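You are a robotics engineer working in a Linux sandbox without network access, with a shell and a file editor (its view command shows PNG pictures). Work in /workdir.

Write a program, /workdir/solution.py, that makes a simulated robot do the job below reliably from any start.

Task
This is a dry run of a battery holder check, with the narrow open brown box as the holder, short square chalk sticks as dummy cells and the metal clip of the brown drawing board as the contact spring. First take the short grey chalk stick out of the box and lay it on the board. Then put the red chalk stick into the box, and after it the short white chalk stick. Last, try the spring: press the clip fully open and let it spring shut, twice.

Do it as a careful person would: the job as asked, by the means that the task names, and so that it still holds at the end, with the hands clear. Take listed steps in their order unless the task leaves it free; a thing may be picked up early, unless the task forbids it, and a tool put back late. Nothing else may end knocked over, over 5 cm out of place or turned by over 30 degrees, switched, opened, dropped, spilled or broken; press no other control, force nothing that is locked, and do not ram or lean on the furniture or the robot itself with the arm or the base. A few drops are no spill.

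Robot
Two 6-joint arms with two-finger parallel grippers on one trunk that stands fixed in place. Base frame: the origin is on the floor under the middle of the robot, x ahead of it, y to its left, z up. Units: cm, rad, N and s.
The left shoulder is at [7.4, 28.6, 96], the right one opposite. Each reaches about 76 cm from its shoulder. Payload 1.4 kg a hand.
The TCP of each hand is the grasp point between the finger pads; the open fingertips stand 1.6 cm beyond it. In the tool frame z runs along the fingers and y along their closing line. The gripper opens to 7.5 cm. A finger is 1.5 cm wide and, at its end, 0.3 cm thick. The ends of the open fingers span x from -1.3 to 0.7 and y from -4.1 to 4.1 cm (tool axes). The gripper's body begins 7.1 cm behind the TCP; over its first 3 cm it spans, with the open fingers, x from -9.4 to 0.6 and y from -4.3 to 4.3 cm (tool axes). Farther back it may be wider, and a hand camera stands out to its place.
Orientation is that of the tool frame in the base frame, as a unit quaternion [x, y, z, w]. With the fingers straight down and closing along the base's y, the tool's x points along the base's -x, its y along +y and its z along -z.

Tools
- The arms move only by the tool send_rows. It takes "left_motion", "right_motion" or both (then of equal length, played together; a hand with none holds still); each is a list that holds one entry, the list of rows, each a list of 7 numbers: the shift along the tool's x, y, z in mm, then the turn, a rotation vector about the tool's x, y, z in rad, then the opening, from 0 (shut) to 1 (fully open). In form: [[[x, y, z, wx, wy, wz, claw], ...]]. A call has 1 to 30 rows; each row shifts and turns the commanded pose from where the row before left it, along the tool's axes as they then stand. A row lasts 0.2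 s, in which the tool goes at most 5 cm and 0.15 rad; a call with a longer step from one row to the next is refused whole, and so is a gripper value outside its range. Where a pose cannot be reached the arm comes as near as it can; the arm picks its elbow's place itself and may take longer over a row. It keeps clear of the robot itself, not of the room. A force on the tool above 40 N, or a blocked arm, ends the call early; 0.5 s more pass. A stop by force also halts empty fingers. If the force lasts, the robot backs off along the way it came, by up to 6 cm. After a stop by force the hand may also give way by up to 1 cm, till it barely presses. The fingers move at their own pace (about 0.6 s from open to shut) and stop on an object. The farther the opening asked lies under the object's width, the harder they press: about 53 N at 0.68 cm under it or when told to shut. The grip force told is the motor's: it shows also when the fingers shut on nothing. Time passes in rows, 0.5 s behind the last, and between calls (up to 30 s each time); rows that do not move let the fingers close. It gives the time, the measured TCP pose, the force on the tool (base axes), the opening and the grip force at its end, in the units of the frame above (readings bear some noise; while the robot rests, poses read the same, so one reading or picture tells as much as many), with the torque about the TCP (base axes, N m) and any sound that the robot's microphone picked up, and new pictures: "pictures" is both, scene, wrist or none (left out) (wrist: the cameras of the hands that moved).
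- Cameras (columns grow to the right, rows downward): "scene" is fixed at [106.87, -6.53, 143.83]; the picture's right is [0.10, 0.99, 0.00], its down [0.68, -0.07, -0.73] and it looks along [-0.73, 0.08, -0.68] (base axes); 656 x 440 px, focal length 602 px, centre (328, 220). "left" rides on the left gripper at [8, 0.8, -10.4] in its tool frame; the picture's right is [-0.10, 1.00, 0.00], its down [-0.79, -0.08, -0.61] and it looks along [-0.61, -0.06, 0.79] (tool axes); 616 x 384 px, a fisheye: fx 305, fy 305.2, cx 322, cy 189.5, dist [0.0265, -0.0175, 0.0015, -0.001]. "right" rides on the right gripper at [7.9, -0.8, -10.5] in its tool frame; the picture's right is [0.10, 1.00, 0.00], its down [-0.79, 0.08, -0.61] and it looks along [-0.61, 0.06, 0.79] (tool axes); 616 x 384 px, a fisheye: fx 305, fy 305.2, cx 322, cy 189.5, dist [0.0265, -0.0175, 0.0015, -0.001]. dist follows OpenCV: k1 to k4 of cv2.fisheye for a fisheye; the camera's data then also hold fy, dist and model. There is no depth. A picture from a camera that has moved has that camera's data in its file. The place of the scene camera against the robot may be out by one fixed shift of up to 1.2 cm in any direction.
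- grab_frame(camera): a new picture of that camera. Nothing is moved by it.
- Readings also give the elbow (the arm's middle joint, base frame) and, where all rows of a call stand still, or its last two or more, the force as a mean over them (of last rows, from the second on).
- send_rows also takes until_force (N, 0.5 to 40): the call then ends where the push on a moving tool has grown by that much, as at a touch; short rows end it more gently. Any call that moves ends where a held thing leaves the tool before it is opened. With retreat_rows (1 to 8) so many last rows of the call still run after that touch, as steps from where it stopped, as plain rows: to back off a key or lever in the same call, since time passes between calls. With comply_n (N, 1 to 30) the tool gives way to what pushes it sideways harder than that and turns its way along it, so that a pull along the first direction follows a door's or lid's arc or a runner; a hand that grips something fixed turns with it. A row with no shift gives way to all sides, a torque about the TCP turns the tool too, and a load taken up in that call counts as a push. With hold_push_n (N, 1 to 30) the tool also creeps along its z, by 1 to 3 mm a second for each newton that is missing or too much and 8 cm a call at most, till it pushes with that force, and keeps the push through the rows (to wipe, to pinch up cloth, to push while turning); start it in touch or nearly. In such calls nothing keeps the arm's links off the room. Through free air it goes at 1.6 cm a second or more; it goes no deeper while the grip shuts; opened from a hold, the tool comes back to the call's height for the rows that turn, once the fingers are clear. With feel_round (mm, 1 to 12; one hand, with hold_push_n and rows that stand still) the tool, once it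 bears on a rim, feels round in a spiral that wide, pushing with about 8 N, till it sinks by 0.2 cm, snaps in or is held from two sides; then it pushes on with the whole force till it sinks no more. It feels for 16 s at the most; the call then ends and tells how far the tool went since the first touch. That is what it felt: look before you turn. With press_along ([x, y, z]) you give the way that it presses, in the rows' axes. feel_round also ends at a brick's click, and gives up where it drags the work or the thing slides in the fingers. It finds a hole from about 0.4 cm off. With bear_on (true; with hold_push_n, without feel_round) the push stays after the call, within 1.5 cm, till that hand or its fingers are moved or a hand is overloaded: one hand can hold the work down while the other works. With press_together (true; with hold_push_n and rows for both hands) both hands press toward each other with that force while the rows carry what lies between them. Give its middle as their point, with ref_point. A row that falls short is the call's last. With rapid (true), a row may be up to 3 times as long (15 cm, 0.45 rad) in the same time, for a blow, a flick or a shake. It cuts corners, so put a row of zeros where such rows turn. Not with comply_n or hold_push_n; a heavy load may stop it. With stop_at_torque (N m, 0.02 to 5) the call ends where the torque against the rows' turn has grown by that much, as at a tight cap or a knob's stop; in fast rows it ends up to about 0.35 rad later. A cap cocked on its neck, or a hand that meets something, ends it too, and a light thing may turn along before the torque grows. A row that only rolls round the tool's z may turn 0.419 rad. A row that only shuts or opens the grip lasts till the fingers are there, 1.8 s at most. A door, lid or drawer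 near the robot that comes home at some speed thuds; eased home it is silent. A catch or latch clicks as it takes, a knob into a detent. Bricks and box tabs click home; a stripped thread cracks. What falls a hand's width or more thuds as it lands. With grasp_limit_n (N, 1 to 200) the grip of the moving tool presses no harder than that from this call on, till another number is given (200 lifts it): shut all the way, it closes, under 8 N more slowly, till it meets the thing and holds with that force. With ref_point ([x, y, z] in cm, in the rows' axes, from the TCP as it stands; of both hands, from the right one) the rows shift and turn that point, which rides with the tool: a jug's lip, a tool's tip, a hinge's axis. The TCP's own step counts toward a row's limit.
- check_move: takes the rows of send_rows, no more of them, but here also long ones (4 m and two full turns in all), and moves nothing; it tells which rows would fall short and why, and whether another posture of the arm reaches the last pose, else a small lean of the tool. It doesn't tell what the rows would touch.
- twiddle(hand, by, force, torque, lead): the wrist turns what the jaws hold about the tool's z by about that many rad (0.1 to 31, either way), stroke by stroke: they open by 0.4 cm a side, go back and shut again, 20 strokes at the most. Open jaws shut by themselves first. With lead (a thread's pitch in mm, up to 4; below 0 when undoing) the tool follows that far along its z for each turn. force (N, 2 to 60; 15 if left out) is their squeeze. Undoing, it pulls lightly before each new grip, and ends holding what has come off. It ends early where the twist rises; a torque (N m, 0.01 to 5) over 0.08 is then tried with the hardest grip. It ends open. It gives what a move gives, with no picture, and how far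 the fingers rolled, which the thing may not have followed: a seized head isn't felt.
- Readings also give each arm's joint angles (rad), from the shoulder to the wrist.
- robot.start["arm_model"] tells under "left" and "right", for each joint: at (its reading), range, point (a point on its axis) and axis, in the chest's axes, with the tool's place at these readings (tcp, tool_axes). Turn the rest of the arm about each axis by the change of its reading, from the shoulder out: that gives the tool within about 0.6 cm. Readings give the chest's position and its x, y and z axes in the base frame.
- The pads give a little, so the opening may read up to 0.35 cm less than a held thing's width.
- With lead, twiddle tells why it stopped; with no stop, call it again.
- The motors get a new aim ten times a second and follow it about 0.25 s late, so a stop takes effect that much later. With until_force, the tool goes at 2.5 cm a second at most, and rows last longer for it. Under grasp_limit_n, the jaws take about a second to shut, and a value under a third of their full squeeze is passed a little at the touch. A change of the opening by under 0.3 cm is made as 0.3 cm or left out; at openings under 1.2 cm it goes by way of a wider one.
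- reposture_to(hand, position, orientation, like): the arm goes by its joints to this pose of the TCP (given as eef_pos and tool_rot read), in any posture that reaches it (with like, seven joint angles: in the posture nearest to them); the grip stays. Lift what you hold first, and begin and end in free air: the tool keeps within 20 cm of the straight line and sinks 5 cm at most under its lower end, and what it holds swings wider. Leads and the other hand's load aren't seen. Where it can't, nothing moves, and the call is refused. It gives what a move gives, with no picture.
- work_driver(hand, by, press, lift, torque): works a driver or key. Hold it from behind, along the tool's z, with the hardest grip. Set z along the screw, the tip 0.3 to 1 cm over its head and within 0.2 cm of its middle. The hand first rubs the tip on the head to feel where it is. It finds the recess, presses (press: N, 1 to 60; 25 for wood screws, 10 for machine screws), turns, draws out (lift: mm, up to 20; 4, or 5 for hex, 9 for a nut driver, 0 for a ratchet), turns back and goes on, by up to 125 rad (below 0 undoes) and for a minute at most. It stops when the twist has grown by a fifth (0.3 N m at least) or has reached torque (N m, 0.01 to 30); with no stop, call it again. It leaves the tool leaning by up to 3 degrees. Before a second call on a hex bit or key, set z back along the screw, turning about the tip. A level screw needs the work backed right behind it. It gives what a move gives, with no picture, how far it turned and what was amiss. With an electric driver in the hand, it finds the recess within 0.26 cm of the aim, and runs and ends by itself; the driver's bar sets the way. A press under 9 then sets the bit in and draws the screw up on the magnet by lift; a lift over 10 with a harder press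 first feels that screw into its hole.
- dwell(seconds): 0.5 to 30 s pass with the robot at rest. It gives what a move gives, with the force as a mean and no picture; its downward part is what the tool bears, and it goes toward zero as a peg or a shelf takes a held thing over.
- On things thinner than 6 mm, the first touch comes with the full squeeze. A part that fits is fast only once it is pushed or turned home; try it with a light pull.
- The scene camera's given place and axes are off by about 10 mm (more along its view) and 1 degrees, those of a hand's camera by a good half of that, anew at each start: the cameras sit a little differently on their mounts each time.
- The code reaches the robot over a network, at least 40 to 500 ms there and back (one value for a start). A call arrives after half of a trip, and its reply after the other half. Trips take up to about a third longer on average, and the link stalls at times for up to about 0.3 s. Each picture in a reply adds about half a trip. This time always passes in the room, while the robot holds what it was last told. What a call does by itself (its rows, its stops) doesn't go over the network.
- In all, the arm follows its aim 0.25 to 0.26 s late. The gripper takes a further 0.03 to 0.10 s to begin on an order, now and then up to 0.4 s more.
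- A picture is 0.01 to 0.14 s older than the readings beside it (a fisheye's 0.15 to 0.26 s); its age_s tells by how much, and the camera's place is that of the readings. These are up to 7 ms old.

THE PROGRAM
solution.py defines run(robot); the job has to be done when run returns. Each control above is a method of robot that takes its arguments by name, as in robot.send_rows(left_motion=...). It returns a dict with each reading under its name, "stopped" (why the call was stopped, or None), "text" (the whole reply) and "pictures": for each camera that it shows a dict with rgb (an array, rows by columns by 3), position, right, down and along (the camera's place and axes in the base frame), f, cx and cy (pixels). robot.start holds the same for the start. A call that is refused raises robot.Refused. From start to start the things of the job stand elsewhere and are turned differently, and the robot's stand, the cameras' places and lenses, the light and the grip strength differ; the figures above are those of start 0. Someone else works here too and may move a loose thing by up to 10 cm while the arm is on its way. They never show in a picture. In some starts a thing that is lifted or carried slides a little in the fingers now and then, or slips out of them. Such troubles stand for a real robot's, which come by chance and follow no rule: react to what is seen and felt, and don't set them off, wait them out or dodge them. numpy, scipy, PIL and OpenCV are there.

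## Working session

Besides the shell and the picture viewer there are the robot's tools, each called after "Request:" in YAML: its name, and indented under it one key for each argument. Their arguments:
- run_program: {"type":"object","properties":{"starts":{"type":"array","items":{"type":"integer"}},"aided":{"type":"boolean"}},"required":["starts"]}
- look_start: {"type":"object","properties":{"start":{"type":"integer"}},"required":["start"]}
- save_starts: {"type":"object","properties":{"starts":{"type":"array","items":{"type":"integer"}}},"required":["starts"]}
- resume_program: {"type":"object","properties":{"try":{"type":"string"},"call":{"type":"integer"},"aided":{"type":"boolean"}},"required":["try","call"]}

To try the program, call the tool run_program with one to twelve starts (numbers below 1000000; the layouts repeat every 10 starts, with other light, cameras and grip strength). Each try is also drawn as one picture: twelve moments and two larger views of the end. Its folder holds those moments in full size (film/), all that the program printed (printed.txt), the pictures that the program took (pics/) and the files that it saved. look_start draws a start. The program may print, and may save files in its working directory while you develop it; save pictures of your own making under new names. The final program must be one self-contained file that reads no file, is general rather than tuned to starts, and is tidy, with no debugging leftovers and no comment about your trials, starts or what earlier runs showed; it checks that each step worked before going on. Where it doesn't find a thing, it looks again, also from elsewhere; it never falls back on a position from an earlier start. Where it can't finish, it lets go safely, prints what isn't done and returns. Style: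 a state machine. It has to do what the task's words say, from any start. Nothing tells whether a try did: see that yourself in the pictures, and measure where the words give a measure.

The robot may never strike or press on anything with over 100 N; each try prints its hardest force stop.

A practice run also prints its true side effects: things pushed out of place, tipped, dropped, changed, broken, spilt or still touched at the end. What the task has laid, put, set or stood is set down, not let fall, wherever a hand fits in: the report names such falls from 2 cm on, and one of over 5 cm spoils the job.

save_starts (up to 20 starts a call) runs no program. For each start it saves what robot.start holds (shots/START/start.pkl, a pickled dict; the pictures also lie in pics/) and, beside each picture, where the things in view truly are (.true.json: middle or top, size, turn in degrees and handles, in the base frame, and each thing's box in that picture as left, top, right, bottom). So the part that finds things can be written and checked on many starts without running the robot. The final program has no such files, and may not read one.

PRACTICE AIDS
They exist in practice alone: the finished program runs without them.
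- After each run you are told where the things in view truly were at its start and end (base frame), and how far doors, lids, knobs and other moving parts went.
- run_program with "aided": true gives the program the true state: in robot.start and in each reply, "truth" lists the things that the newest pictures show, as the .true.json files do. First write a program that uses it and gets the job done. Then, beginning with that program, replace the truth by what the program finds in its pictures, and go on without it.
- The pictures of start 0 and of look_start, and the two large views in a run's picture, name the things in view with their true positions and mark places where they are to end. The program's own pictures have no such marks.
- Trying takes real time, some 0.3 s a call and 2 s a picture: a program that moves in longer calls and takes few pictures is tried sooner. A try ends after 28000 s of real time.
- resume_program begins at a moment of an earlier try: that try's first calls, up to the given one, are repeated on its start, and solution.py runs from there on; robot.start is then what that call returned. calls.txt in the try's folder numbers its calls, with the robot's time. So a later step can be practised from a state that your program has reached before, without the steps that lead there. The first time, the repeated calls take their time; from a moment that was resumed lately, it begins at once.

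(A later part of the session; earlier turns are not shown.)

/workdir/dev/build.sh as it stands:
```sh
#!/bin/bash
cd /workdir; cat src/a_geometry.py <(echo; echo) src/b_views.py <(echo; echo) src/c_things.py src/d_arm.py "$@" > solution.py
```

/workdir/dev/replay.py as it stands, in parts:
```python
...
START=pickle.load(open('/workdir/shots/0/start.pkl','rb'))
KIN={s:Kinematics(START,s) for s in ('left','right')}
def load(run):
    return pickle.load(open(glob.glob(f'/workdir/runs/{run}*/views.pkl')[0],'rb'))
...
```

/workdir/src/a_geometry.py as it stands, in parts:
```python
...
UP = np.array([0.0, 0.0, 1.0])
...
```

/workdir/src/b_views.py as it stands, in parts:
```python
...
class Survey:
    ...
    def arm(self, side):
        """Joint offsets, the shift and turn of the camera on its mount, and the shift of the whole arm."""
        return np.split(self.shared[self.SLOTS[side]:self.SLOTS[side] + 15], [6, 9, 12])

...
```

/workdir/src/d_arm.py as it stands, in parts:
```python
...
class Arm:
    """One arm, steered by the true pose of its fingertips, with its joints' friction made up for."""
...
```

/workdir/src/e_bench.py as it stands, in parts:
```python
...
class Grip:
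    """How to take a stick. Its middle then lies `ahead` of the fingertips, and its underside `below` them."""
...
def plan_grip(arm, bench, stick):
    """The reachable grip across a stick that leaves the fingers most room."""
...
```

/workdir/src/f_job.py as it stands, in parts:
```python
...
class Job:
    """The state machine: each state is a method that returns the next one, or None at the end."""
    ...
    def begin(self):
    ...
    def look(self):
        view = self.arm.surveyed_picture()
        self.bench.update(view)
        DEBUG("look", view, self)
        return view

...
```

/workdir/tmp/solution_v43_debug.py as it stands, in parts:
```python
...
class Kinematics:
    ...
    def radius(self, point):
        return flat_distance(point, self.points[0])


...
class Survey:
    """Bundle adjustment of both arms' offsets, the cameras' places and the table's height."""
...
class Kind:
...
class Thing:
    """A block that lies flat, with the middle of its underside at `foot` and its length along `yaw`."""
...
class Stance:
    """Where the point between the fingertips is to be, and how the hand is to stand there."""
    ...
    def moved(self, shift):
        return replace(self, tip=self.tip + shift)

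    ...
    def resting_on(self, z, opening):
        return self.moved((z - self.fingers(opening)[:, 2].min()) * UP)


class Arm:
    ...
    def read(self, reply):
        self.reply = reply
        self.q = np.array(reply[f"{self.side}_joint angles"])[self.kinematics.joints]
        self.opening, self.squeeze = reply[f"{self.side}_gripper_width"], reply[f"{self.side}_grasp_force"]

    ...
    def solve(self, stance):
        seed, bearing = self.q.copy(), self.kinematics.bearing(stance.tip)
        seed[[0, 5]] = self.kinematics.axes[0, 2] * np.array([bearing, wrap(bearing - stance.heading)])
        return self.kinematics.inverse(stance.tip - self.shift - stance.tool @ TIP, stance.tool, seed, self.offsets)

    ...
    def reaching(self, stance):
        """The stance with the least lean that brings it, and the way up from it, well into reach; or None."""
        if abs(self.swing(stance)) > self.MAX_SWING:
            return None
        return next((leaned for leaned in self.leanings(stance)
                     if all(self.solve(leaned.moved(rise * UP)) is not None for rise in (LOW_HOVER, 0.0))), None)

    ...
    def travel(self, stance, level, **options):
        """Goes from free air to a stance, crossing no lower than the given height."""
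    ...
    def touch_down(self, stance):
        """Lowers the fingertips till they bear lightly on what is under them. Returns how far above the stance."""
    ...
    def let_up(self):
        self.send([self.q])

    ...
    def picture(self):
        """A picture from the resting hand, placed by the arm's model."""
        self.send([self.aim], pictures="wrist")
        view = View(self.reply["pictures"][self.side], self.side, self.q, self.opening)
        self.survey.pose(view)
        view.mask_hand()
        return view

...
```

Request:
resume_program:
  try: "044_start221"
  call: 18

```text
start 221: the program ran to its end; ended at 360 s after 312 calls; force stops 0; side effects: pastel grey broken; picture: runs/047_start221/film.png
truly, at the start (base frame, cm): grey pastel stick middle [58.0, -14.0, 76.5], turned 0.0 degrees; drawing board top [44.5, 14.1, 76.4], turned -178.0 degrees; sanguine pastel stick middle [40.9, -14.7, 76.3], turned 22.0 degrees; willow box top [58.0, -14.0, 76.1], turned -90.0 degrees; white pastel stick middle [51.6, -15.3, 76.3], turned 142.0 degrees; drawing board clip middle [45.1, -1.3, 77.4], turned to -0.0 degrees (shut 0.0, open 32.0); willow charcoal box middle [58.0, -14.0, 76.9], turned -90.0 degrees; drawing board middle [44.5, 12.9, 76.9], turned -178.0 degrees; soft charcoal pencil middle [71.7, -27.5, 76.3], turned -170.0 degrees; medium charcoal pencil middle [75.0, -28.6, 76.3], turned -168.0 degrees
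truly, at the end (base frame, cm): grey pastel stick middle [819.9, -710.2, -5999.7], turned -1.0 degrees; drawing board top [44.5, 14.1, 76.4], turned -178.0 degrees; sanguine pastel stick middle [40.9, -14.7, 76.3], turned 22.0 degrees; willow box top [57.6, -14.6, 76.1], turned -90.0 degrees; white pastel stick middle [51.6, -15.3, 76.3], turned 142.0 degrees; drawing board clip middle [45.1, -1.3, 77.4], turned to -0.0 degrees (shut 0.0, open 32.0); willow charcoal box middle [57.6, -14.6, 76.9], turned -90.0 degrees; soft charcoal pencil middle [71.7, -27.5, 76.3], turned -170.0 degrees; medium charcoal pencil middle [79.2, -13.6, 76.4], turned 107.0 degrees; paper blending stump middle [78.6, -22.9, 76.6], turned 17.0 degrees; medium charcoal pencil middle [75.0, -28.6, 76.3], turned -168.0 degrees; pot sketch middle [80.2, -10.1, 76.0], its own corners [[65.9, 1.1, 76.0], [64.9, -19.9, 76.0], [94.6, -21.2, 76.0], [95.5, -0.3, 76.0]], 100% lying open; soft charcoal pencil middle [80.6, -24.9, 76.3], turned -163.0 degrees; medium charcoal pencil middle [80.0, -26.7, 76.3], turned -168.0 degrees; medium charcoal pencil middle [81.8, -27.9, 76.3], turned 12.0 degrees; soft charcoal pencil middle [79.2, -30.4, 76.3], turned -170.0 degrees
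truly, parts that move: drawing board clip turns from 0 (shut) to 32 (open) degrees: -0 at the start, -0 to -0 on the way, -0 at the end
0.72 1.8/0.66/1.21 1.5/0.66/1.33 1.4/0.65/1.31 1.1/0.65/1.31 1.0/0.68/1.33 0.4/0.71/1.34 0.3/0.65/1.22 0.2/0.70/1.34 [58.12, -14.84, 77.46]
0.7 2.0/0.65/1.31 2.0/0.65/1.29 1.9/0.65/1.31 1.9/0.65/1.29 1.4/0.66/1.33 0.8/0.66/1.33 0.6/0.70/1.34 0.4/0.70/1.34 [58.13, -14.84, 77.48]
0.68 3.6/0.65/1.29 2.8/0.65/1.29 2.2/0.65/1.31 2.1/0.65/1.29 1.7/0.66/1.33 1.7/0.65/1.31 1.4/0.66/1.31 0.8/0.70/1.24 [58.12, -14.85, 77.5]
0.67 3.7/0.63/1.38 3.6/0.65/1.29 3.6/0.63/1.39 3.1/0.63/1.29 2.8/0.65/1.29 2.4/0.65/1.29 1.6/0.66/1.33 1.5/0.68/1.22 [58.14, -14.85, 77.49]
0.66 3.7/0.63/1.28 3.4/0.65/1.29 3.1/0.65/1.29 3.0/0.63/1.29 2.3/0.65/1.29 2.2/0.65/1.29 1.8/0.63/1.29 1.2/0.66/1.33 [58.13, -14.86, 77.49]
0.65 3.8/0.61/1.28 3.4/0.61/1.28 2.3/0.63/1.29 1.7/0.63/1.29 1.5/0.65/1.33 1.4/0.66/1.33 1.1/0.65/1.31 0.6/0.65/1.33 [58.13, -14.86, 77.5]
0.64 EVENT 5 1.34 0.56 0.1 [(3.6, 0.63, 1.29), (0.7, 0.65, 1.31), (0.1, 0.66, 1.22), (0.0, 0.71, 1.36), (0.0, 0.7, 1.24)]
```

```bash
cd /workdir; cat > solution.py <<'E'
import numpy as np
def run(robot):
    rng=np.random.default_rng(0)
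    def grip(o,dz=0,**k):
        return robot.send_rows(right_motion=[[[0,0,dz,0,0,0,o/7.5]]],**k)
    L=[]
    for i in range(500):
        a=rng.uniform(1.2,1.4); b=rng.uniform(0.56,0.70); dz=(i%2)*(1 if i%4==1 else -1)*0.6
        p=grip(a); r=grip(b,dz)
        L.append((a,p['right_gripper_width'],b,r['right_gripper_width'],r['right_grasp_force'],r['time_s']-p['time_s'],dz))
    np.save('free.npy',np.array(L))
E
```

```text
(no output)
```

Request:
run_program:
  starts: [221]
  aided: true

```text
start 221: the program ran to its end; ended at 914 s after 1000 calls; force stops 0; side effects: none; picture: runs/048_start221/film.png
truly, at the start (base frame, cm): grey pastel stick middle [58.0, -14.0, 76.5], turned 0.0 degrees; drawing board top [44.5, 14.1, 76.4], turned -178.0 degrees; sanguine pastel stick middle [40.9, -14.7, 76.3], turned 22.0 degrees; willow box top [58.0, -14.0, 76.1], turned -90.0 degrees; white pastel stick middle [51.6, -15.3, 76.3], turned 142.0 degrees; drawing board clip middle [45.1, -1.3, 77.4], turned to -0.0 degrees (shut 0.0, open 32.0); willow charcoal box middle [58.0, -14.0, 76.9], turned -90.0 degrees; drawing board middle [44.5, 12.9, 76.9], turned -178.0 degrees; soft charcoal pencil middle [71.7, -27.5, 76.3], turned -170.0 degrees; medium charcoal pencil middle [75.0, -28.6, 76.3], turned -168.0 degrees
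truly, at the end (base frame, cm): grey pastel stick middle [58.0, -14.0, 76.5], turned 0.0 degrees; drawing board top [44.5, 14.1, 76.4], turned -178.0 degrees; sanguine pastel stick middle [40.9, -14.7, 76.3], turned 22.0 degrees; willow box top [58.0, -14.0, 76.1], turned -90.0 degrees; white pastel stick middle [51.6, -15.3, 76.3], turned 142.0 degrees; drawing board clip middle [45.1, -1.3, 77.4], turned to -0.0 degrees (shut 0.0, open 32.0); willow charcoal box middle [58.0, -14.0, 76.9], turned -90.0 degrees; drawing board middle [44.5, 12.9, 76.9], turned -178.0 degrees; soft charcoal pencil middle [71.7, -27.5, 76.3], turned -170.0 degrees; medium charcoal pencil middle [75.0, -28.6, 76.3], turned -168.0 degrees
truly, parts that move: drawing board clip turns from 0 (shut) to 32 (open) degrees: -0 at the start, -0 to -0 on the way, -0 at the end
```

```bash
cd /workdir; cat > dev/p4.py <<'E'
import numpy as np,sys
np.set_printoptions(linewidth=200,suppress=True,precision=2)
L=np.load(sys.argv[1]); a,lo,b,w,F,T,dz=L.T
pred=2*(lo-np.round((lo-(b+1.2)/2)/0.1)*0.1)-1.2
res=(w-(2*lo-1.2)+0.1)%0.2-0.1
print('res',np.percentile(res,[0,1,10,50,90,99,100]))
print('err',np.percentile(w-b,[0,1,10,50,90,99,100]))
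for m,name in ((dz==0,'still'),(dz!=0,'moving')):
    print(name,np.unique(np.round(T[m],1),return_counts=True))
bad=(np.abs(res-np.median(res))>0.045)|(np.abs(w-b)>0.13)|(F>0.6)
print(bad.sum()); print(np.c_[L,res][bad][:60])
E
python dev/p4.py runs/048_start221/free.npy
```

```text
res [-0.04 -0.03 -0.02 -0.    0.02  0.03  0.04]
err [-0.11 -0.1  -0.08 -0.    0.08  0.1   0.11]
still (array([0.7, 0.8, 0.9, 1. , 1.1, 1.2, 1.3]), array([17, 42, 91, 90,  5,  4,  1]))
moving (array([0.7, 0.8, 0.9, 1. , 1.1, 1.2, 1.3, 1.4]), array([22, 38, 87, 89,  4,  6,  2,  2]))
0
[]
```

```bash
cd /workdir; cat > solution.py <<'E'
import numpy as np
def run(robot):
    rng=np.random.default_rng(0)
    def grip(o,n=1,**k):
        return robot.send_rows(right_motion=[[[0,0,0,0,0,0,o/7.5]]*n],**k)
    ask=0.633
    for lo,hi in ((0.655,0.71),(0.595,0.655),(0.555,0.595),(0.5,0.555)):
        L=[]
        while len(L)<30:
            p=grip(1.45); l=p['right_gripper_width']
            T=(2*l-ask+0.1)%0.2-0.1+ask
            if not lo<T<hi: grip(1.0); continue
            r=grip(ask)
            L.append((T,l,r['right_gripper_width'],r['right_grasp_force'],r['time_s']-p['time_s']))
            if r['right_grasp_force']>20 or 'crash' in r['text']: break
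        print(lo,hi,len(L),' '.join('%.2f/%.2f>%.2f/%.1f/%.1f'%x for x in L[-12:]))
        if r['right_grasp_force']>20 or 'crash' in r['text']: print('EVENT'); return
E
```

```text
(no output)
```

Request:
resume_program:
  try: "044_start221"
  call: 18

```text
start 221: the program ran to its end; ended at 38 s after 4 calls; force stops 0; side effects: pastel grey broken; picture: runs/049_start221/film.png
truly, at the start (base frame, cm): grey pastel stick middle [58.0, -14.0, 76.5], turned 0.0 degrees; drawing board top [44.5, 14.1, 76.4], turned -178.0 degrees; sanguine pastel stick middle [40.9, -14.7, 76.3], turned 22.0 degrees; willow box top [58.0, -14.0, 76.1], turned -90.0 degrees; white pastel stick middle [51.6, -15.3, 76.3], turned 142.0 degrees; drawing board clip middle [45.1, -1.3, 77.4], turned to -0.0 degrees (shut 0.0, open 32.0); willow charcoal box middle [58.0, -14.0, 76.9], turned -90.0 degrees; drawing board middle [44.5, 12.9, 76.9], turned -178.0 degrees; soft charcoal pencil middle [71.7, -27.5, 76.3], turned -170.0 degrees; medium charcoal pencil middle [75.0, -28.6, 76.3], turned -168.0 degrees
truly, at the end (base frame, cm): grey pastel stick middle [819.9, -710.2, -5999.7], turned -1.0 degrees; drawing board top [44.5, 14.1, 76.4], turned -178.0 degrees; sanguine pastel stick middle [40.9, -14.7, 76.3], turned 22.0 degrees; willow box top [58.0, -14.1, 76.1], turned -91.0 degrees; white pastel stick middle [51.6, -15.3, 76.3], turned 142.0 degrees; drawing board clip middle [45.1, -1.3, 77.4], turned to -0.0 degrees (shut 0.0, open 32.0); willow charcoal box middle [58.0, -14.1, 76.9], turned -91.0 degrees; soft charcoal pencil middle [71.7, -27.5, 76.3], turned -170.0 degrees; medium charcoal pencil middle [79.2, -13.6, 76.4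], turned 107.0 degrees; paper blending stump middle [78.6, -22.9, 76.6], turned 17.0 degrees; medium charcoal pencil middle [75.0, -28.6, 76.3], turned -168.0 degrees; pot sketch middle [80.2, -10.1, 76.0], its own corners [[65.9, 1.1, 76.0], [64.9, -19.9, 76.0], [94.6, -21.2, 76.0], [95.5, -0.3, 76.0]], 100% lying open; soft charcoal pencil middle [80.6, -24.9, 76.3], turned -163.0 degrees; medium charcoal pencil middle [80.0, -26.7, 76.3], turned -168.0 degrees; medium charcoal pencil middle [81.8, -27.9, 76.3], turned 12.0 degrees; soft charcoal pencil middle [79.2, -30.4, 76.3], turned -170.0 degrees
truly, parts that move: drawing board clip turns from 0 (shut) to 32 (open) degrees: -0 at the start, -0 to -0 on the way, -0 at the end
0.655 0.71 1 0.66/1.43>0.54/0.0/1.4
EVENT
```

```bash
cd /workdir; python - <<'E'
import json,glob,numpy as np
for s in range(10):
    f=sorted(glob.glob(f'shots/{s}/pics/*scene*.true.json'))
    if not f: print(s,'none'); continue
    T=json.load(open(f[0])); T=T if isinstance(T,list) else T.get('things',T)
    out=[]
    for t in T:
        if any(k in t['name'] for k in ('pencil','stump')):
            c=np.array(t['centre']); d=min(np.hypot(c[0]-7.4,c[1]-y) for y in (28.6,-28.6)); out.append((round(d,1),t['name'],t['centre'],t['size'],t['yaw']))
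    print(s,sorted(out)[:2])
E
sed -n 1,30p dev/xbase.py
```

```text
0 []
1 []
2 []
3 []
4 []
5 []
6 []
7 []
8 [(np.float64(64.6), 'soft charcoal pencil', [71.7, -22.5, 76.3], [12.3, 0.7, 0.7], -170.0)]
9 []
import pickle
np.set_printoptions(precision=2,suppress=True,linewidth=200)
LOG=[]; OUT=open('out.txt','w')
def say(*a): print(*a,file=OUT,flush=True)
def thing(r,name,key='centre'):
    for t in r['truth']:
        if t['name']==name and key in t: return t
def note(a,tag,goal=None):
    r=a.reply; s=a.side
    LOG.append(dict(tag=tag,side=s,aim=a.aim.copy(),r=dict(r)))
    tip=a.pose()[0]
    say(f"{tag:8s} t{r['time_s']:.1f} tip",tip,'aim-tip',a.pose(a.aim)[0]-tip,'' if goal is None else 'err %s'%(tip-goal),'lag',np.degrees(a.aim-a.q),'F',r[s+'_force'],'w',a.opening,r[s+'_grasp_force'],r['stopped'] or '')
def lean_pose(a,tip,heading,extra=0.06):
    b=a.kinematics.bearing(tip)
    for lean in np.arange(0,1.0,0.03):
        tool=turn(lean*unit(b-np.pi/2))@attitude(heading)
        if a.solve(tip,tool) is not None: break
    return turn((lean+(extra if lean else 0))*unit(b-np.pi/2))@attitude(heading)
def go(a,tip,tool,tag,**kw):
    tip=np.array(tip,float)
    if np.isscalar(tool): tool=lean_pose(a,tip,tool)
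    q=a.solve(tip,tool); assert q is not None,(tag,tip)
    a.follow(q,**kw); note(a,tag,tip)
def setup(robot):
    K={s:Kinematics(robot.start,s) for s in ('left','right')}
    S=Survey(K,View(robot.start['pictures']['scene']))
    L,R=Arm(robot,'left',S),Arm(robot,'right',S)
    LOG.append(dict(tag='start',r=dict(robot.start)))
    for a,y in ((L,40),(R,-40)):
        go(a,[25,y,97],attitude(0),'park',speed=15)
```

```bash
cd /workdir; cat > tmp/pen.py <<'E'

def DEBUG(*a): pass
def run(robot):
    job=Job(robot); job.begin(); arm=job.arm
    pen=Thing(Kind("pen","",4,0.7,0.7),np.array([67.5,-28.2,job.survey.table_z]),0.17)
    grip=plan_grip(arm,job.bench,pen)
    arm.travel(grip.stance.moved(4*UP),job.survey.table_z+7,opening=3.5); job.look()
    arm.touch_down(grip.stance); arm.let_up()
    rng=np.random.default_rng(0); L=[]
    def g(o): return robot.send_rows(right_motion=[[[0,0,0,0,0,0,o/7.5]]])
    for ask in (0.74,0.72,0.70,0.68,0.66,0.65,0.64,0.63,0.62,0.61,0.60,0.58,0.55):
        for i in range(30):
            p=g(rng.uniform(1.25,1.5)); r=g(ask)
            L.append((ask,p['right_gripper_width'],r['right_gripper_width'],r['right_grasp_force'],r['time_s']-p['time_s']))
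            np.save('pen.npy',np.array(L))
            if 'crash' in r['text']: print('crash',L[-1]); return
E
dev/build.sh src/e_bench.py src/f_job.py tmp/pen.py
```

```text
(no output)
```

Request:
run_program:
  starts: [221]
  aided: true

```text
start 221: the program ran to its end; ended at 744 s after 796 calls; force stops 0; side effects: none; picture: runs/050_start221/film.png
truly, at the start (base frame, cm): grey pastel stick middle [58.0, -14.0, 76.5], turned 0.0 degrees; drawing board top [44.5, 14.1, 76.4], turned -178.0 degrees; sanguine pastel stick middle [40.9, -14.7, 76.3], turned 22.0 degrees; willow box top [58.0, -14.0, 76.1], turned -90.0 degrees; white pastel stick middle [51.6, -15.3, 76.3], turned 142.0 degrees; drawing board clip middle [45.1, -1.3, 77.4], turned to -0.0 degrees (shut 0.0, open 32.0); willow charcoal box middle [58.0, -14.0, 76.9], turned -90.0 degrees; drawing board middle [44.5, 12.9, 76.9], turned -178.0 degrees; soft charcoal pencil middle [71.7, -27.5, 76.3], turned -170.0 degrees; medium charcoal pencil middle [75.0, -28.6, 76.3], turned -168.0 degrees
truly, at the end (base frame, cm): grey pastel stick middle [58.0, -14.0, 76.5], turned 0.0 degrees; drawing board top [44.5, 14.1, 76.4], turned -178.0 degrees; sanguine pastel stick middle [40.9, -14.7, 76.3], turned 22.0 degrees; willow box top [58.0, -14.0, 76.1], turned -90.0 degrees; white pastel stick middle [51.6, -15.3, 76.3], turned 142.0 degrees; drawing board clip middle [45.1, -1.3, 77.4], turned to -0.0 degrees (shut 0.0, open 32.0); soft charcoal pencil middle [71.7, -27.2, 76.3], turned -173.0 degrees; medium charcoal pencil middle [75.0, -28.6, 76.3], turned -168.0 degrees; paper blending stump middle [78.6, -22.9, 76.6], turned 17.0 degrees; soft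 charcoal pencil middle [79.2, -30.4, 76.3], turned -170.0 degrees; medium charcoal pencil middle [80.0, -26.7, 76.3], turned -168.0 degrees; white charcoal pencil middle [80.4, -29.4, 76.4], turned -170.0 degrees; medium charcoal pencil middle [81.8, -27.9, 76.3], turned 12.0 degrees; willow charcoal box middle [58.0, -14.0, 76.9], turned -90.0 degrees; soft charcoal pencil middle [80.6, -24.9, 76.3], turned -163.0 degrees; vinyl eraser middle [76.0, -43.0, 76.6], turned 15.0 degrees
truly, parts that move: drawing board clip turns from 0 (shut) to 32 (open) degrees: -0 at the start, -0 to -0 on the way, -0 at the end
```

```bash
cd /workdir; cat > dev/p5.py <<'E'
import numpy as np,sys
L=np.load(sys.argv[1])
for ask in np.unique(L[:,0])[::-1]:
    R=L[L[:,0]==ask]; T=(2*R[:,1]-ask+0.1)%0.2-0.1+ask
    o=np.argsort(T)[::2] if len(sys.argv)<3 else np.argsort(T)
    big=np.nonzero((R[:,3]>14)|(R[:,4]>1.35))[0]
    print('%.2f'%ask,' '.join('%.0f>%.0f/%.1f'%(100*T[i],100*R[i,2],R[i,3]) for i in o))
    if len(big): print('     odd:',' '.join('L%.2f T%.2f>%.2f/%.1f/%.1fs'%(R[i,1],T[i],R[i,2],R[i,3],R[i,4]) for i in big))
E
python dev/p5.py runs/050_start221/pen.npy
```

```text
0.74 66>66/0.1 66>83/0.0 70>70/0.0 70>71/0.2 72>73/0.1 72>70/0.0 76>77/0.1 78>78/0.1 78>82/0.2 78>78/0.0 78>80/0.1 80>82/0.0 82>82/0.0 82>82/0.0 82>65/0.1
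0.72 64>65/0.0 66>65/0.0 68>70/0.0 68>66/0.0 70>71/0.1 70>66/0.0 72>71/0.1 76>75/0.2 76>75/0.0 76>75/0.1 78>80/0.1 78>82/0.1 80>82/0.1 82>63/0.2 82>82/0.1
     odd: L1.28 T0.76>0.75/0.0/1.4s
0.70 62>63/0.0 62>63/0.0 66>66/0.0 66>65/0.1 66>65/0.0 68>66/0.0 70>70/0.1 72>71/0.0 72>75/0.1 72>71/0.1 76>73/0.1 76>77/0.1 78>59/0.1 78>59/0.0 80>80/0.1
0.68 60>59/0.1 60>77/0.0 62>61/0.1 62>63/0.1 62>61/0.1 66>65/0.0 66>63/0.1 66>66/0.1 66>65/0.1 70>71/0.1 70>71/0.0 72>71/0.0 72>70/0.1 76>77/0.1 78>59/0.2
0.66 58>58/0.0 58>59/0.0 58>59/0.1 60>58/0.0 62>61/0.1 62>61/0.0 66>66/0.0 66>65/0.0 68>68/0.1 70>70/0.0 70>70/0.1 72>71/0.1 76>58/0.1 76>75/0.1 76>77/0.0
0.65 56>73/0.0 56>73/0.0 60>59/0.1 62>63/0.0 62>63/0.1 66>66/0.1 66>65/0.0 66>66/0.2 66>66/0.1 66>66/0.1 68>68/0.0 72>71/0.1 72>73/0.1 72>73/0.1 72>71/0.0
0.64 56>73/0.0 56>56/0.0 56>75/0.0 58>58/0.1 58>59/0.0 60>58/0.1 62>61/0.1 62>61/0.1 66>66/0.1 66>66/0.1 66>66/0.1 68>66/0.1 70>66/0.1 72>73/0.1 72>71/0.0
0.63 56>54/0.2 56>54/0.1 56>56/0.1 56>54/0.0 58>58/0.1 66>66/0.1 66>66/0.1 66>65/0.0 66>63/0.0 68>70/0.0 70>66/0.0 70>66/0.0 72>71/0.1 72>71/0.0 72>70/0.0
0.62 56>54/0.1 56>54/0.1 56>56/0.1 58>59/0.1 58>59/0.1 58>58/0.2 60>59/0.0 62>61/0.0 66>65/0.0 66>63/0.0 68>66/0.1 68>70/0.0 70>70/0.1 70>66/0.0 72>54/0.1
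0.61 52>53/0.1 52>54/0.1 52>71/0.2 52>53/0.0 56>53/0.1 56>54/0.1 56>56/0.1 58>58/0.0 60>58/0.0 62>63/0.0 64>65/0.0 66>65/0.0 66>65/0.0 66>66/0.1 70>70/0.0
0.60 52>54/0.1 52>53/0.1 52>53/0.0 56>56/0.1 58>59/0.1 58>58/0.0 60>58/0.1 62>61/0.0 62>61/0.0 66>65/0.0 66>63/0.0 66>65/0.0 68>66/0.0 68>70/0.1 70>51/0.0
0.58 48>68/0.0 50>51/0.0 52>51/0.1 52>53/0.0 56>53/0.1 56>54/0.1 58>59/0.2 58>61/0.0 62>61/0.1 62>65/0.1 64>66/0.0 66>63/0.0 66>66/0.1 66>66/0.0 66>65/0.0
0.55 46>46/0.1 46>48/0.0 46>63/0.0 46>65/0.1 48>48/0.0 48>48/0.1 50>49/0.1 52>51/0.1 52>53/0.1 52>53/0.0 56>56/0.0 56>54/0.1 58>59/0.1 58>61/0.1 62>61/0.1
```

```bash
cd /workdir; ls runs/050_start221/pics | grep png | tail -3; head -20 runs/050_start221/calls.txt
```

```text
011_right.png
014_right.png
017_right.png
1 0.8 s reposture_to
2 3.8 s send_rows
3 4.5 s reposture_to
4 7.1 s send_rows
5 7.1 s grab_frame
6 10.3 s send_rows
7 11.1 s send_rows
8 14.1 s send_rows
9 14.9 s send_rows
10 19.7 s send_rows
11 20.4 s send_rows
12 25.4 s send_rows
13 26.1 s send_rows
14 28.4 s send_rows
15 29.7 s send_rows
16 30.4 s send_rows
17 31.4 s send_rows
18 32.4 s send_rows
19 33.3 s send_rows
20 34.1 s send_rows
```

View /workdir/runs/050_start221/film.png

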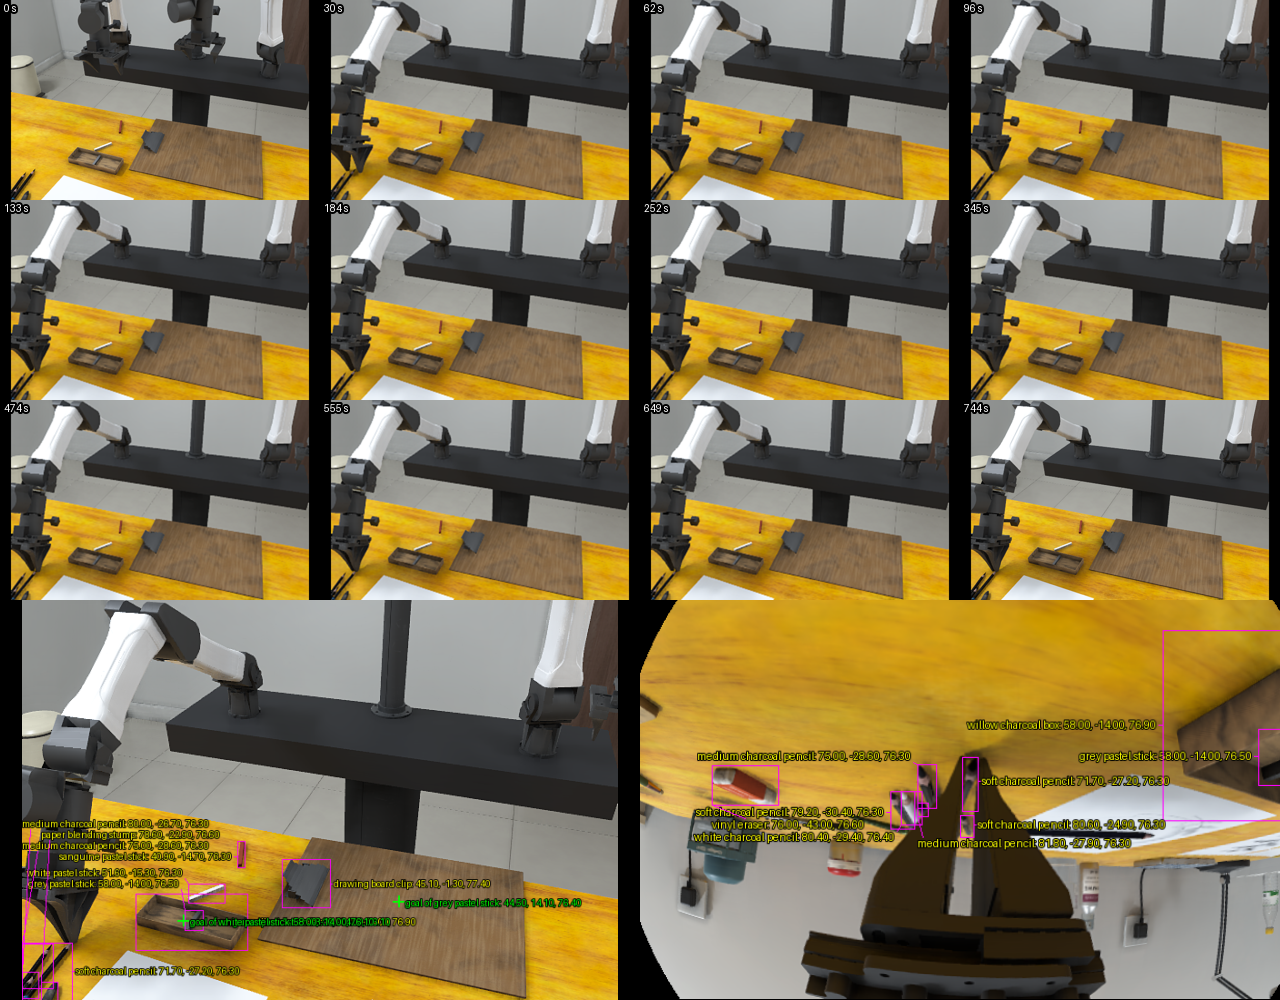

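```bash
cd /workdir; sed -i 's/np.array(\[67.5,-28.2,/np.array([70.8,-27.7,/' tmp/pen.py; sed -i 's/            if .crash. in r/            if len(L)==125 and max(x[3] for x in L)<0.5: print("no contact"); return\n&/' tmp/pen.py; dev/build.sh src/e_bench.py src/f_job.py tmp/pen.py; tail -8 solution.py
```

```text
    def g(o): return robot.send_rows(right_motion=[[[0,0,0,0,0,0,o/7.5]]])
    for ask in (0.74,0.72,0.70,0.68,0.66,0.65,0.64,0.63,0.62,0.61,0.60,0.58,0.55):
        for i in range(30):
            p=g(rng.uniform(1.25,1.5)); r=g(ask)
            L.append((ask,p['right_gripper_width'],r['right_gripper_width'],r['right_grasp_force'],r['time_s']-p['time_s']))
            np.save('pen.npy',np.array(L))
            if len(L)==125 and max(x[3] for x in L)<0.5: print("no contact"); return
            if 'crash' in r['text']: print('crash',L[-1]); return
```

Request:
run_program:
  starts: [221]
  aided: true

```text
start 221: the program ran to its end; ended at 260 s after 266 calls; force stops 0; side effects: none; picture: runs/051_start221/film.png
truly, at the start (base frame, cm): grey pastel stick middle [58.0, -14.0, 76.5], turned 0.0 degrees; drawing board top [44.5, 14.1, 76.4], turned -178.0 degrees; sanguine pastel stick middle [40.9, -14.7, 76.3], turned 22.0 degrees; willow box top [58.0, -14.0, 76.1], turned -90.0 degrees; white pastel stick middle [51.6, -15.3, 76.3], turned 142.0 degrees; drawing board clip middle [45.1, -1.3, 77.4], turned to -0.0 degrees (shut 0.0, open 32.0); willow charcoal box middle [58.0, -14.0, 76.9], turned -90.0 degrees; drawing board middle [44.5, 12.9, 76.9], turned -178.0 degrees; soft charcoal pencil middle [71.7, -27.5, 76.3], turned -170.0 degrees; medium charcoal pencil middle [75.0, -28.6, 76.3], turned -168.0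 degrees
truly, at the end (base frame, cm): grey pastel stick middle [58.0, -14.0, 76.5], turned 0.0 degrees; drawing board top [44.5, 14.1, 76.4], turned -178.0 degrees; sanguine pastel stick middle [40.9, -14.7, 76.3], turned 22.0 degrees; willow box top [58.0, -14.0, 76.1], turned -90.0 degrees; white pastel stick middle [51.6, -15.3, 76.3], turned 142.0 degrees; drawing board clip middle [45.1, -1.3, 77.4], turned to -0.0 degrees (shut 0.0, open 32.0); soft charcoal pencil middle [71.7, -27.6, 76.3], turned -168.0 degrees; medium charcoal pencil middle [75.0, -28.6, 76.3], turned -168.0 degrees; paper blending stump middle [78.6, -22.9, 76.6], turned 17.0 degrees; soft charcoal pencil middle [79.2, -30.4, 76.3], turned -170.0 degrees; medium charcoal pencil middle [80.0, -26.7, 76.3], turned -168.0 degrees; white charcoal pencil middle [80.4, -29.4, 76.4], turned -170.0 degrees; medium charcoal pencil middle [81.8, -27.9, 76.3], turned 12.0 degrees; soft charcoal pencil middle [82.3, -25.4, 76.3], turned -168.0 degrees; willow charcoal box middle [58.0, -14.0, 76.9], turned -90.0 degrees; medium charcoal pencil middle [79.2, -13.6, 76.4], turned 107.0 degrees
truly, parts that move: drawing board clip turns from 0 (shut) to 32 (open) degrees: -0 at the start, -0 to -0 on the way, -0 at the end
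no contact
```

```bash
cd /workdir; python dev/p5.py runs/051_start221/pen.npy; ls runs/051_start221/film | tail -4; python - <<'E'
from PIL import Image
im=Image.open('/workdir/runs/051_start221/film.png'); im.crop((0,600,1280,1000)).save('/workdir/tmp/a.png')
E
```

```text
0.74 66>66/0.1 66>66/0.1 68>66/0.0 68>70/0.0 70>70/0.1 72>75/0.1 72>73/0.1 72>73/0.0 76>75/0.1 76>75/0.0 76>75/0.0 78>77/0.0 78>78/0.0 78>78/0.0 82>65/0.1
0.72 64>65/0.1 66>65/0.1 68>66/0.1 68>70/0.1 70>68/0.0 72>70/0.2 72>71/0.1 76>75/0.1 76>75/0.0 76>77/0.0 78>78/0.0 78>82/0.0 78>80/0.0 80>77/0.0 82>82/0.1
0.70 66>66/0.1 66>65/0.0 68>66/0.1 70>66/0.0 70>70/0.0 72>71/0.2 72>75/0.0 72>75/0.2 76>77/0.0 76>77/0.0 76>77/0.2 78>77/0.2 78>78/0.1 78>78/0.1 78>78/0.0
0.68 60>78/0.0 62>61/0.0 62>65/0.0 62>63/0.1 62>61/0.1 66>65/0.1 66>65/0.1 68>68/0.0 70>70/0.0 70>70/0.0 72>70/0.1 72>71/0.0 76>75/0.3 76>75/0.0 78>59/0.1
0.66 66>65/0.0 68>68/0.0 76>56/0.1
08_152s.png
09_179s.png
10_222s.png
11_260s.png
```

View /workdir/tmp/a.png

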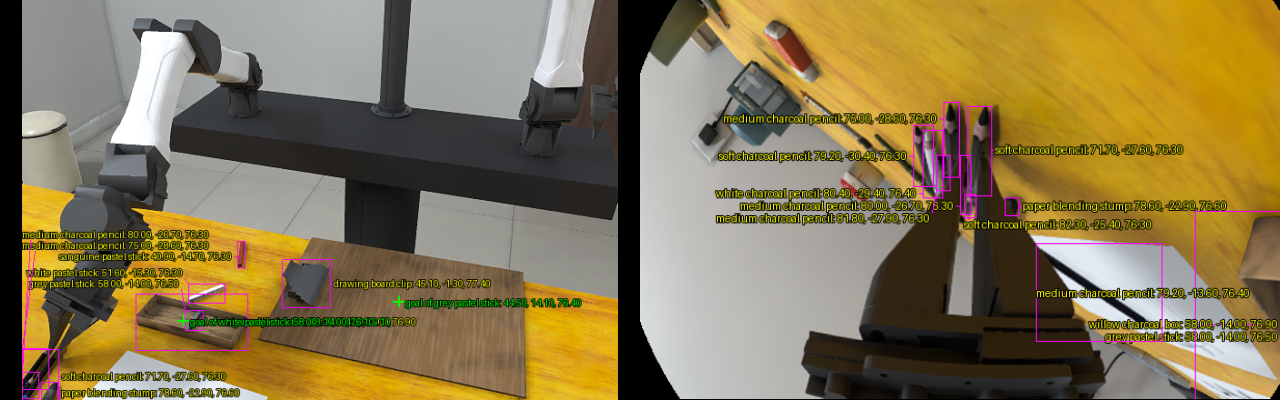

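```bash
cd /workdir; python - <<'E'
s=open('tmp/pen.py').read()
s=s.replace("np.array([70.8,-27.7,","np.array([69.6,-27.85,")
s=s.replace("""    grip=plan_grip(arm,job.bench,pen)
""","""    st=next(Stance(pen.foot,0.17,p) for p in np.arange(0,1.2,0.03) if all(arm.solve(Stance(pen.foot+h*UP,0.17,p)) is not None for h in (0,4,7)))
    Arm.MAX_PITCH=1.3; print(st.pitch,arm.kinematics.radius(pen.foot))
    grip=Grip(pen.kind,st.resting_on(pen.foot[2],1.0),3,0,0)
""")
s=s.replace("len(L)==125","len(L)==100")
open('tmp/pen.py','w').write(s)
E
dev/build.sh src/e_bench.py src/f_job.py tmp/pen.py; python - <<'E'
exec(open('/workdir/dev/replay.py').read())
class R: start=START
S=Survey(KIN); a=Arm(R,'right',S)
for x in (64,66,68,70,72):
    st=a.reaching(Stance(np.array([x,-27.8,76]),0.17)); print(x,st and (st.pitch,st.roll), next((p for p in np.arange(0,1.2,0.03) if all(a.solve(Stance(np.array([x,-27.8,76+h]),0.17,p)) is not None for h in (0,4))),None))
E
```

```text
64 (np.float64(0.42), np.float64(-0.0)) 0.42
66 (np.float64(0.48), np.float64(-0.12)) 0.51
68 (np.float64(0.6), np.float64(-0.0)) 0.57
70 (np.float64(0.6599999999999999), np.float64(-0.0)) 0.6599999999999999
72 (np.float64(0.72), np.float64(-0.12)) 0.75
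```

```bash
cd /workdir; python - <<'E'
s=open('tmp/pen.py').read()
s=s.replace("np.array([69.6,-27.85,","np.array([69.0,-27.6,").replace("opening=3.5","opening=2.4")
s=s.replace("arm.touch_down(grip.stance); arm.let_up()","print(arm.touch_down(grip.stance)); arm.let_up(); arm.picture()")
s=s.replace("    for ask in (0.74","    g(1.3); r=g(0.3); print(r['right_gripper_width'],r['right_grasp_force']); arm.picture()\n    if r['right_grasp_force']<1: return\n    for ask in (0.74")
s=s.replace("len(L)==100","len(L)==900")
open('tmp/pen.py','w').write(s)
E
dev/build.sh src/e_bench.py src/f_job.py tmp/pen.py
```

```text
(no output)
```

Request:
run_program:
  starts: [221]
  aided: true

```text
start 221: the program ran to its end; ended at 766 s after 800 calls; force stops 0; side effects: pencil soft is still touched; picture: runs/052_start221/film.png
truly, at the start (base frame, cm): grey pastel stick middle [58.0, -14.0, 76.5], turned 0.0 degrees; drawing board top [44.5, 14.1, 76.4], turned -178.0 degrees; sanguine pastel stick middle [40.9, -14.7, 76.3], turned 22.0 degrees; willow box top [58.0, -14.0, 76.1], turned -90.0 degrees; white pastel stick middle [51.6, -15.3, 76.3], turned 142.0 degrees; drawing board clip middle [45.1, -1.3, 77.4], turned to -0.0 degrees (shut 0.0, open 32.0); willow charcoal box middle [58.0, -14.0, 76.9], turned -90.0 degrees; drawing board middle [44.5, 12.9, 76.9], turned -178.0 degrees; soft charcoal pencil middle [71.7, -27.5, 76.3], turned -170.0 degrees; medium charcoal pencil middle [75.0, -28.6, 76.3], turned -168.0 degrees
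truly, at the end (base frame, cm): grey pastel stick middle [58.0, -14.0, 76.5], turned 0.0 degrees; drawing board top [44.5, 14.1, 76.4], turned -178.0 degrees; sanguine pastel stick middle [40.9, -14.7, 76.3], turned 22.0 degrees; willow box top [58.0, -14.0, 76.1], turned -90.0 degrees; white pastel stick middle [51.6, -15.3, 76.3], turned 142.0 degrees; drawing board clip middle [45.1, -1.3, 77.4], turned to -0.0 degrees (shut 0.0, open 32.0); soft charcoal pencil middle [71.6, -27.0, 76.3], turned -170.0 degrees; medium charcoal pencil middle [75.0, -28.6, 76.3], turned -168.0 degrees; paper blending stump middle [78.6, -22.9, 76.6], turned 17.0 degrees; soft charcoal pencil middle [79.2, -30.4, 76.3], turned -170.0 degrees; medium charcoal pencil middle [80.0, -26.7, 76.3], turned -168.0 degrees; white charcoal pencil middle [80.4, -29.4, 76.4], turned -170.0 degrees; medium charcoal pencil middle [81.8, -27.9, 76.3], turned 12.0 degrees; soft charcoal pencil middle [80.6, -24.4, 76.3], turned -175.0 degrees; willow charcoal box middle [58.0, -14.0, 76.9], turned -90.0 degrees; vinyl eraser middle [76.0, -43.0, 76.6], turned 15.0 degrees
truly, parts that move: drawing board clip turns from 0 (shut) to 32 (open) degrees: -0 at the start, -0 to -0 on the way, -0 at the end
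0.72 63.03213530763495
-0.48259642350629406
0.63 52.3
```

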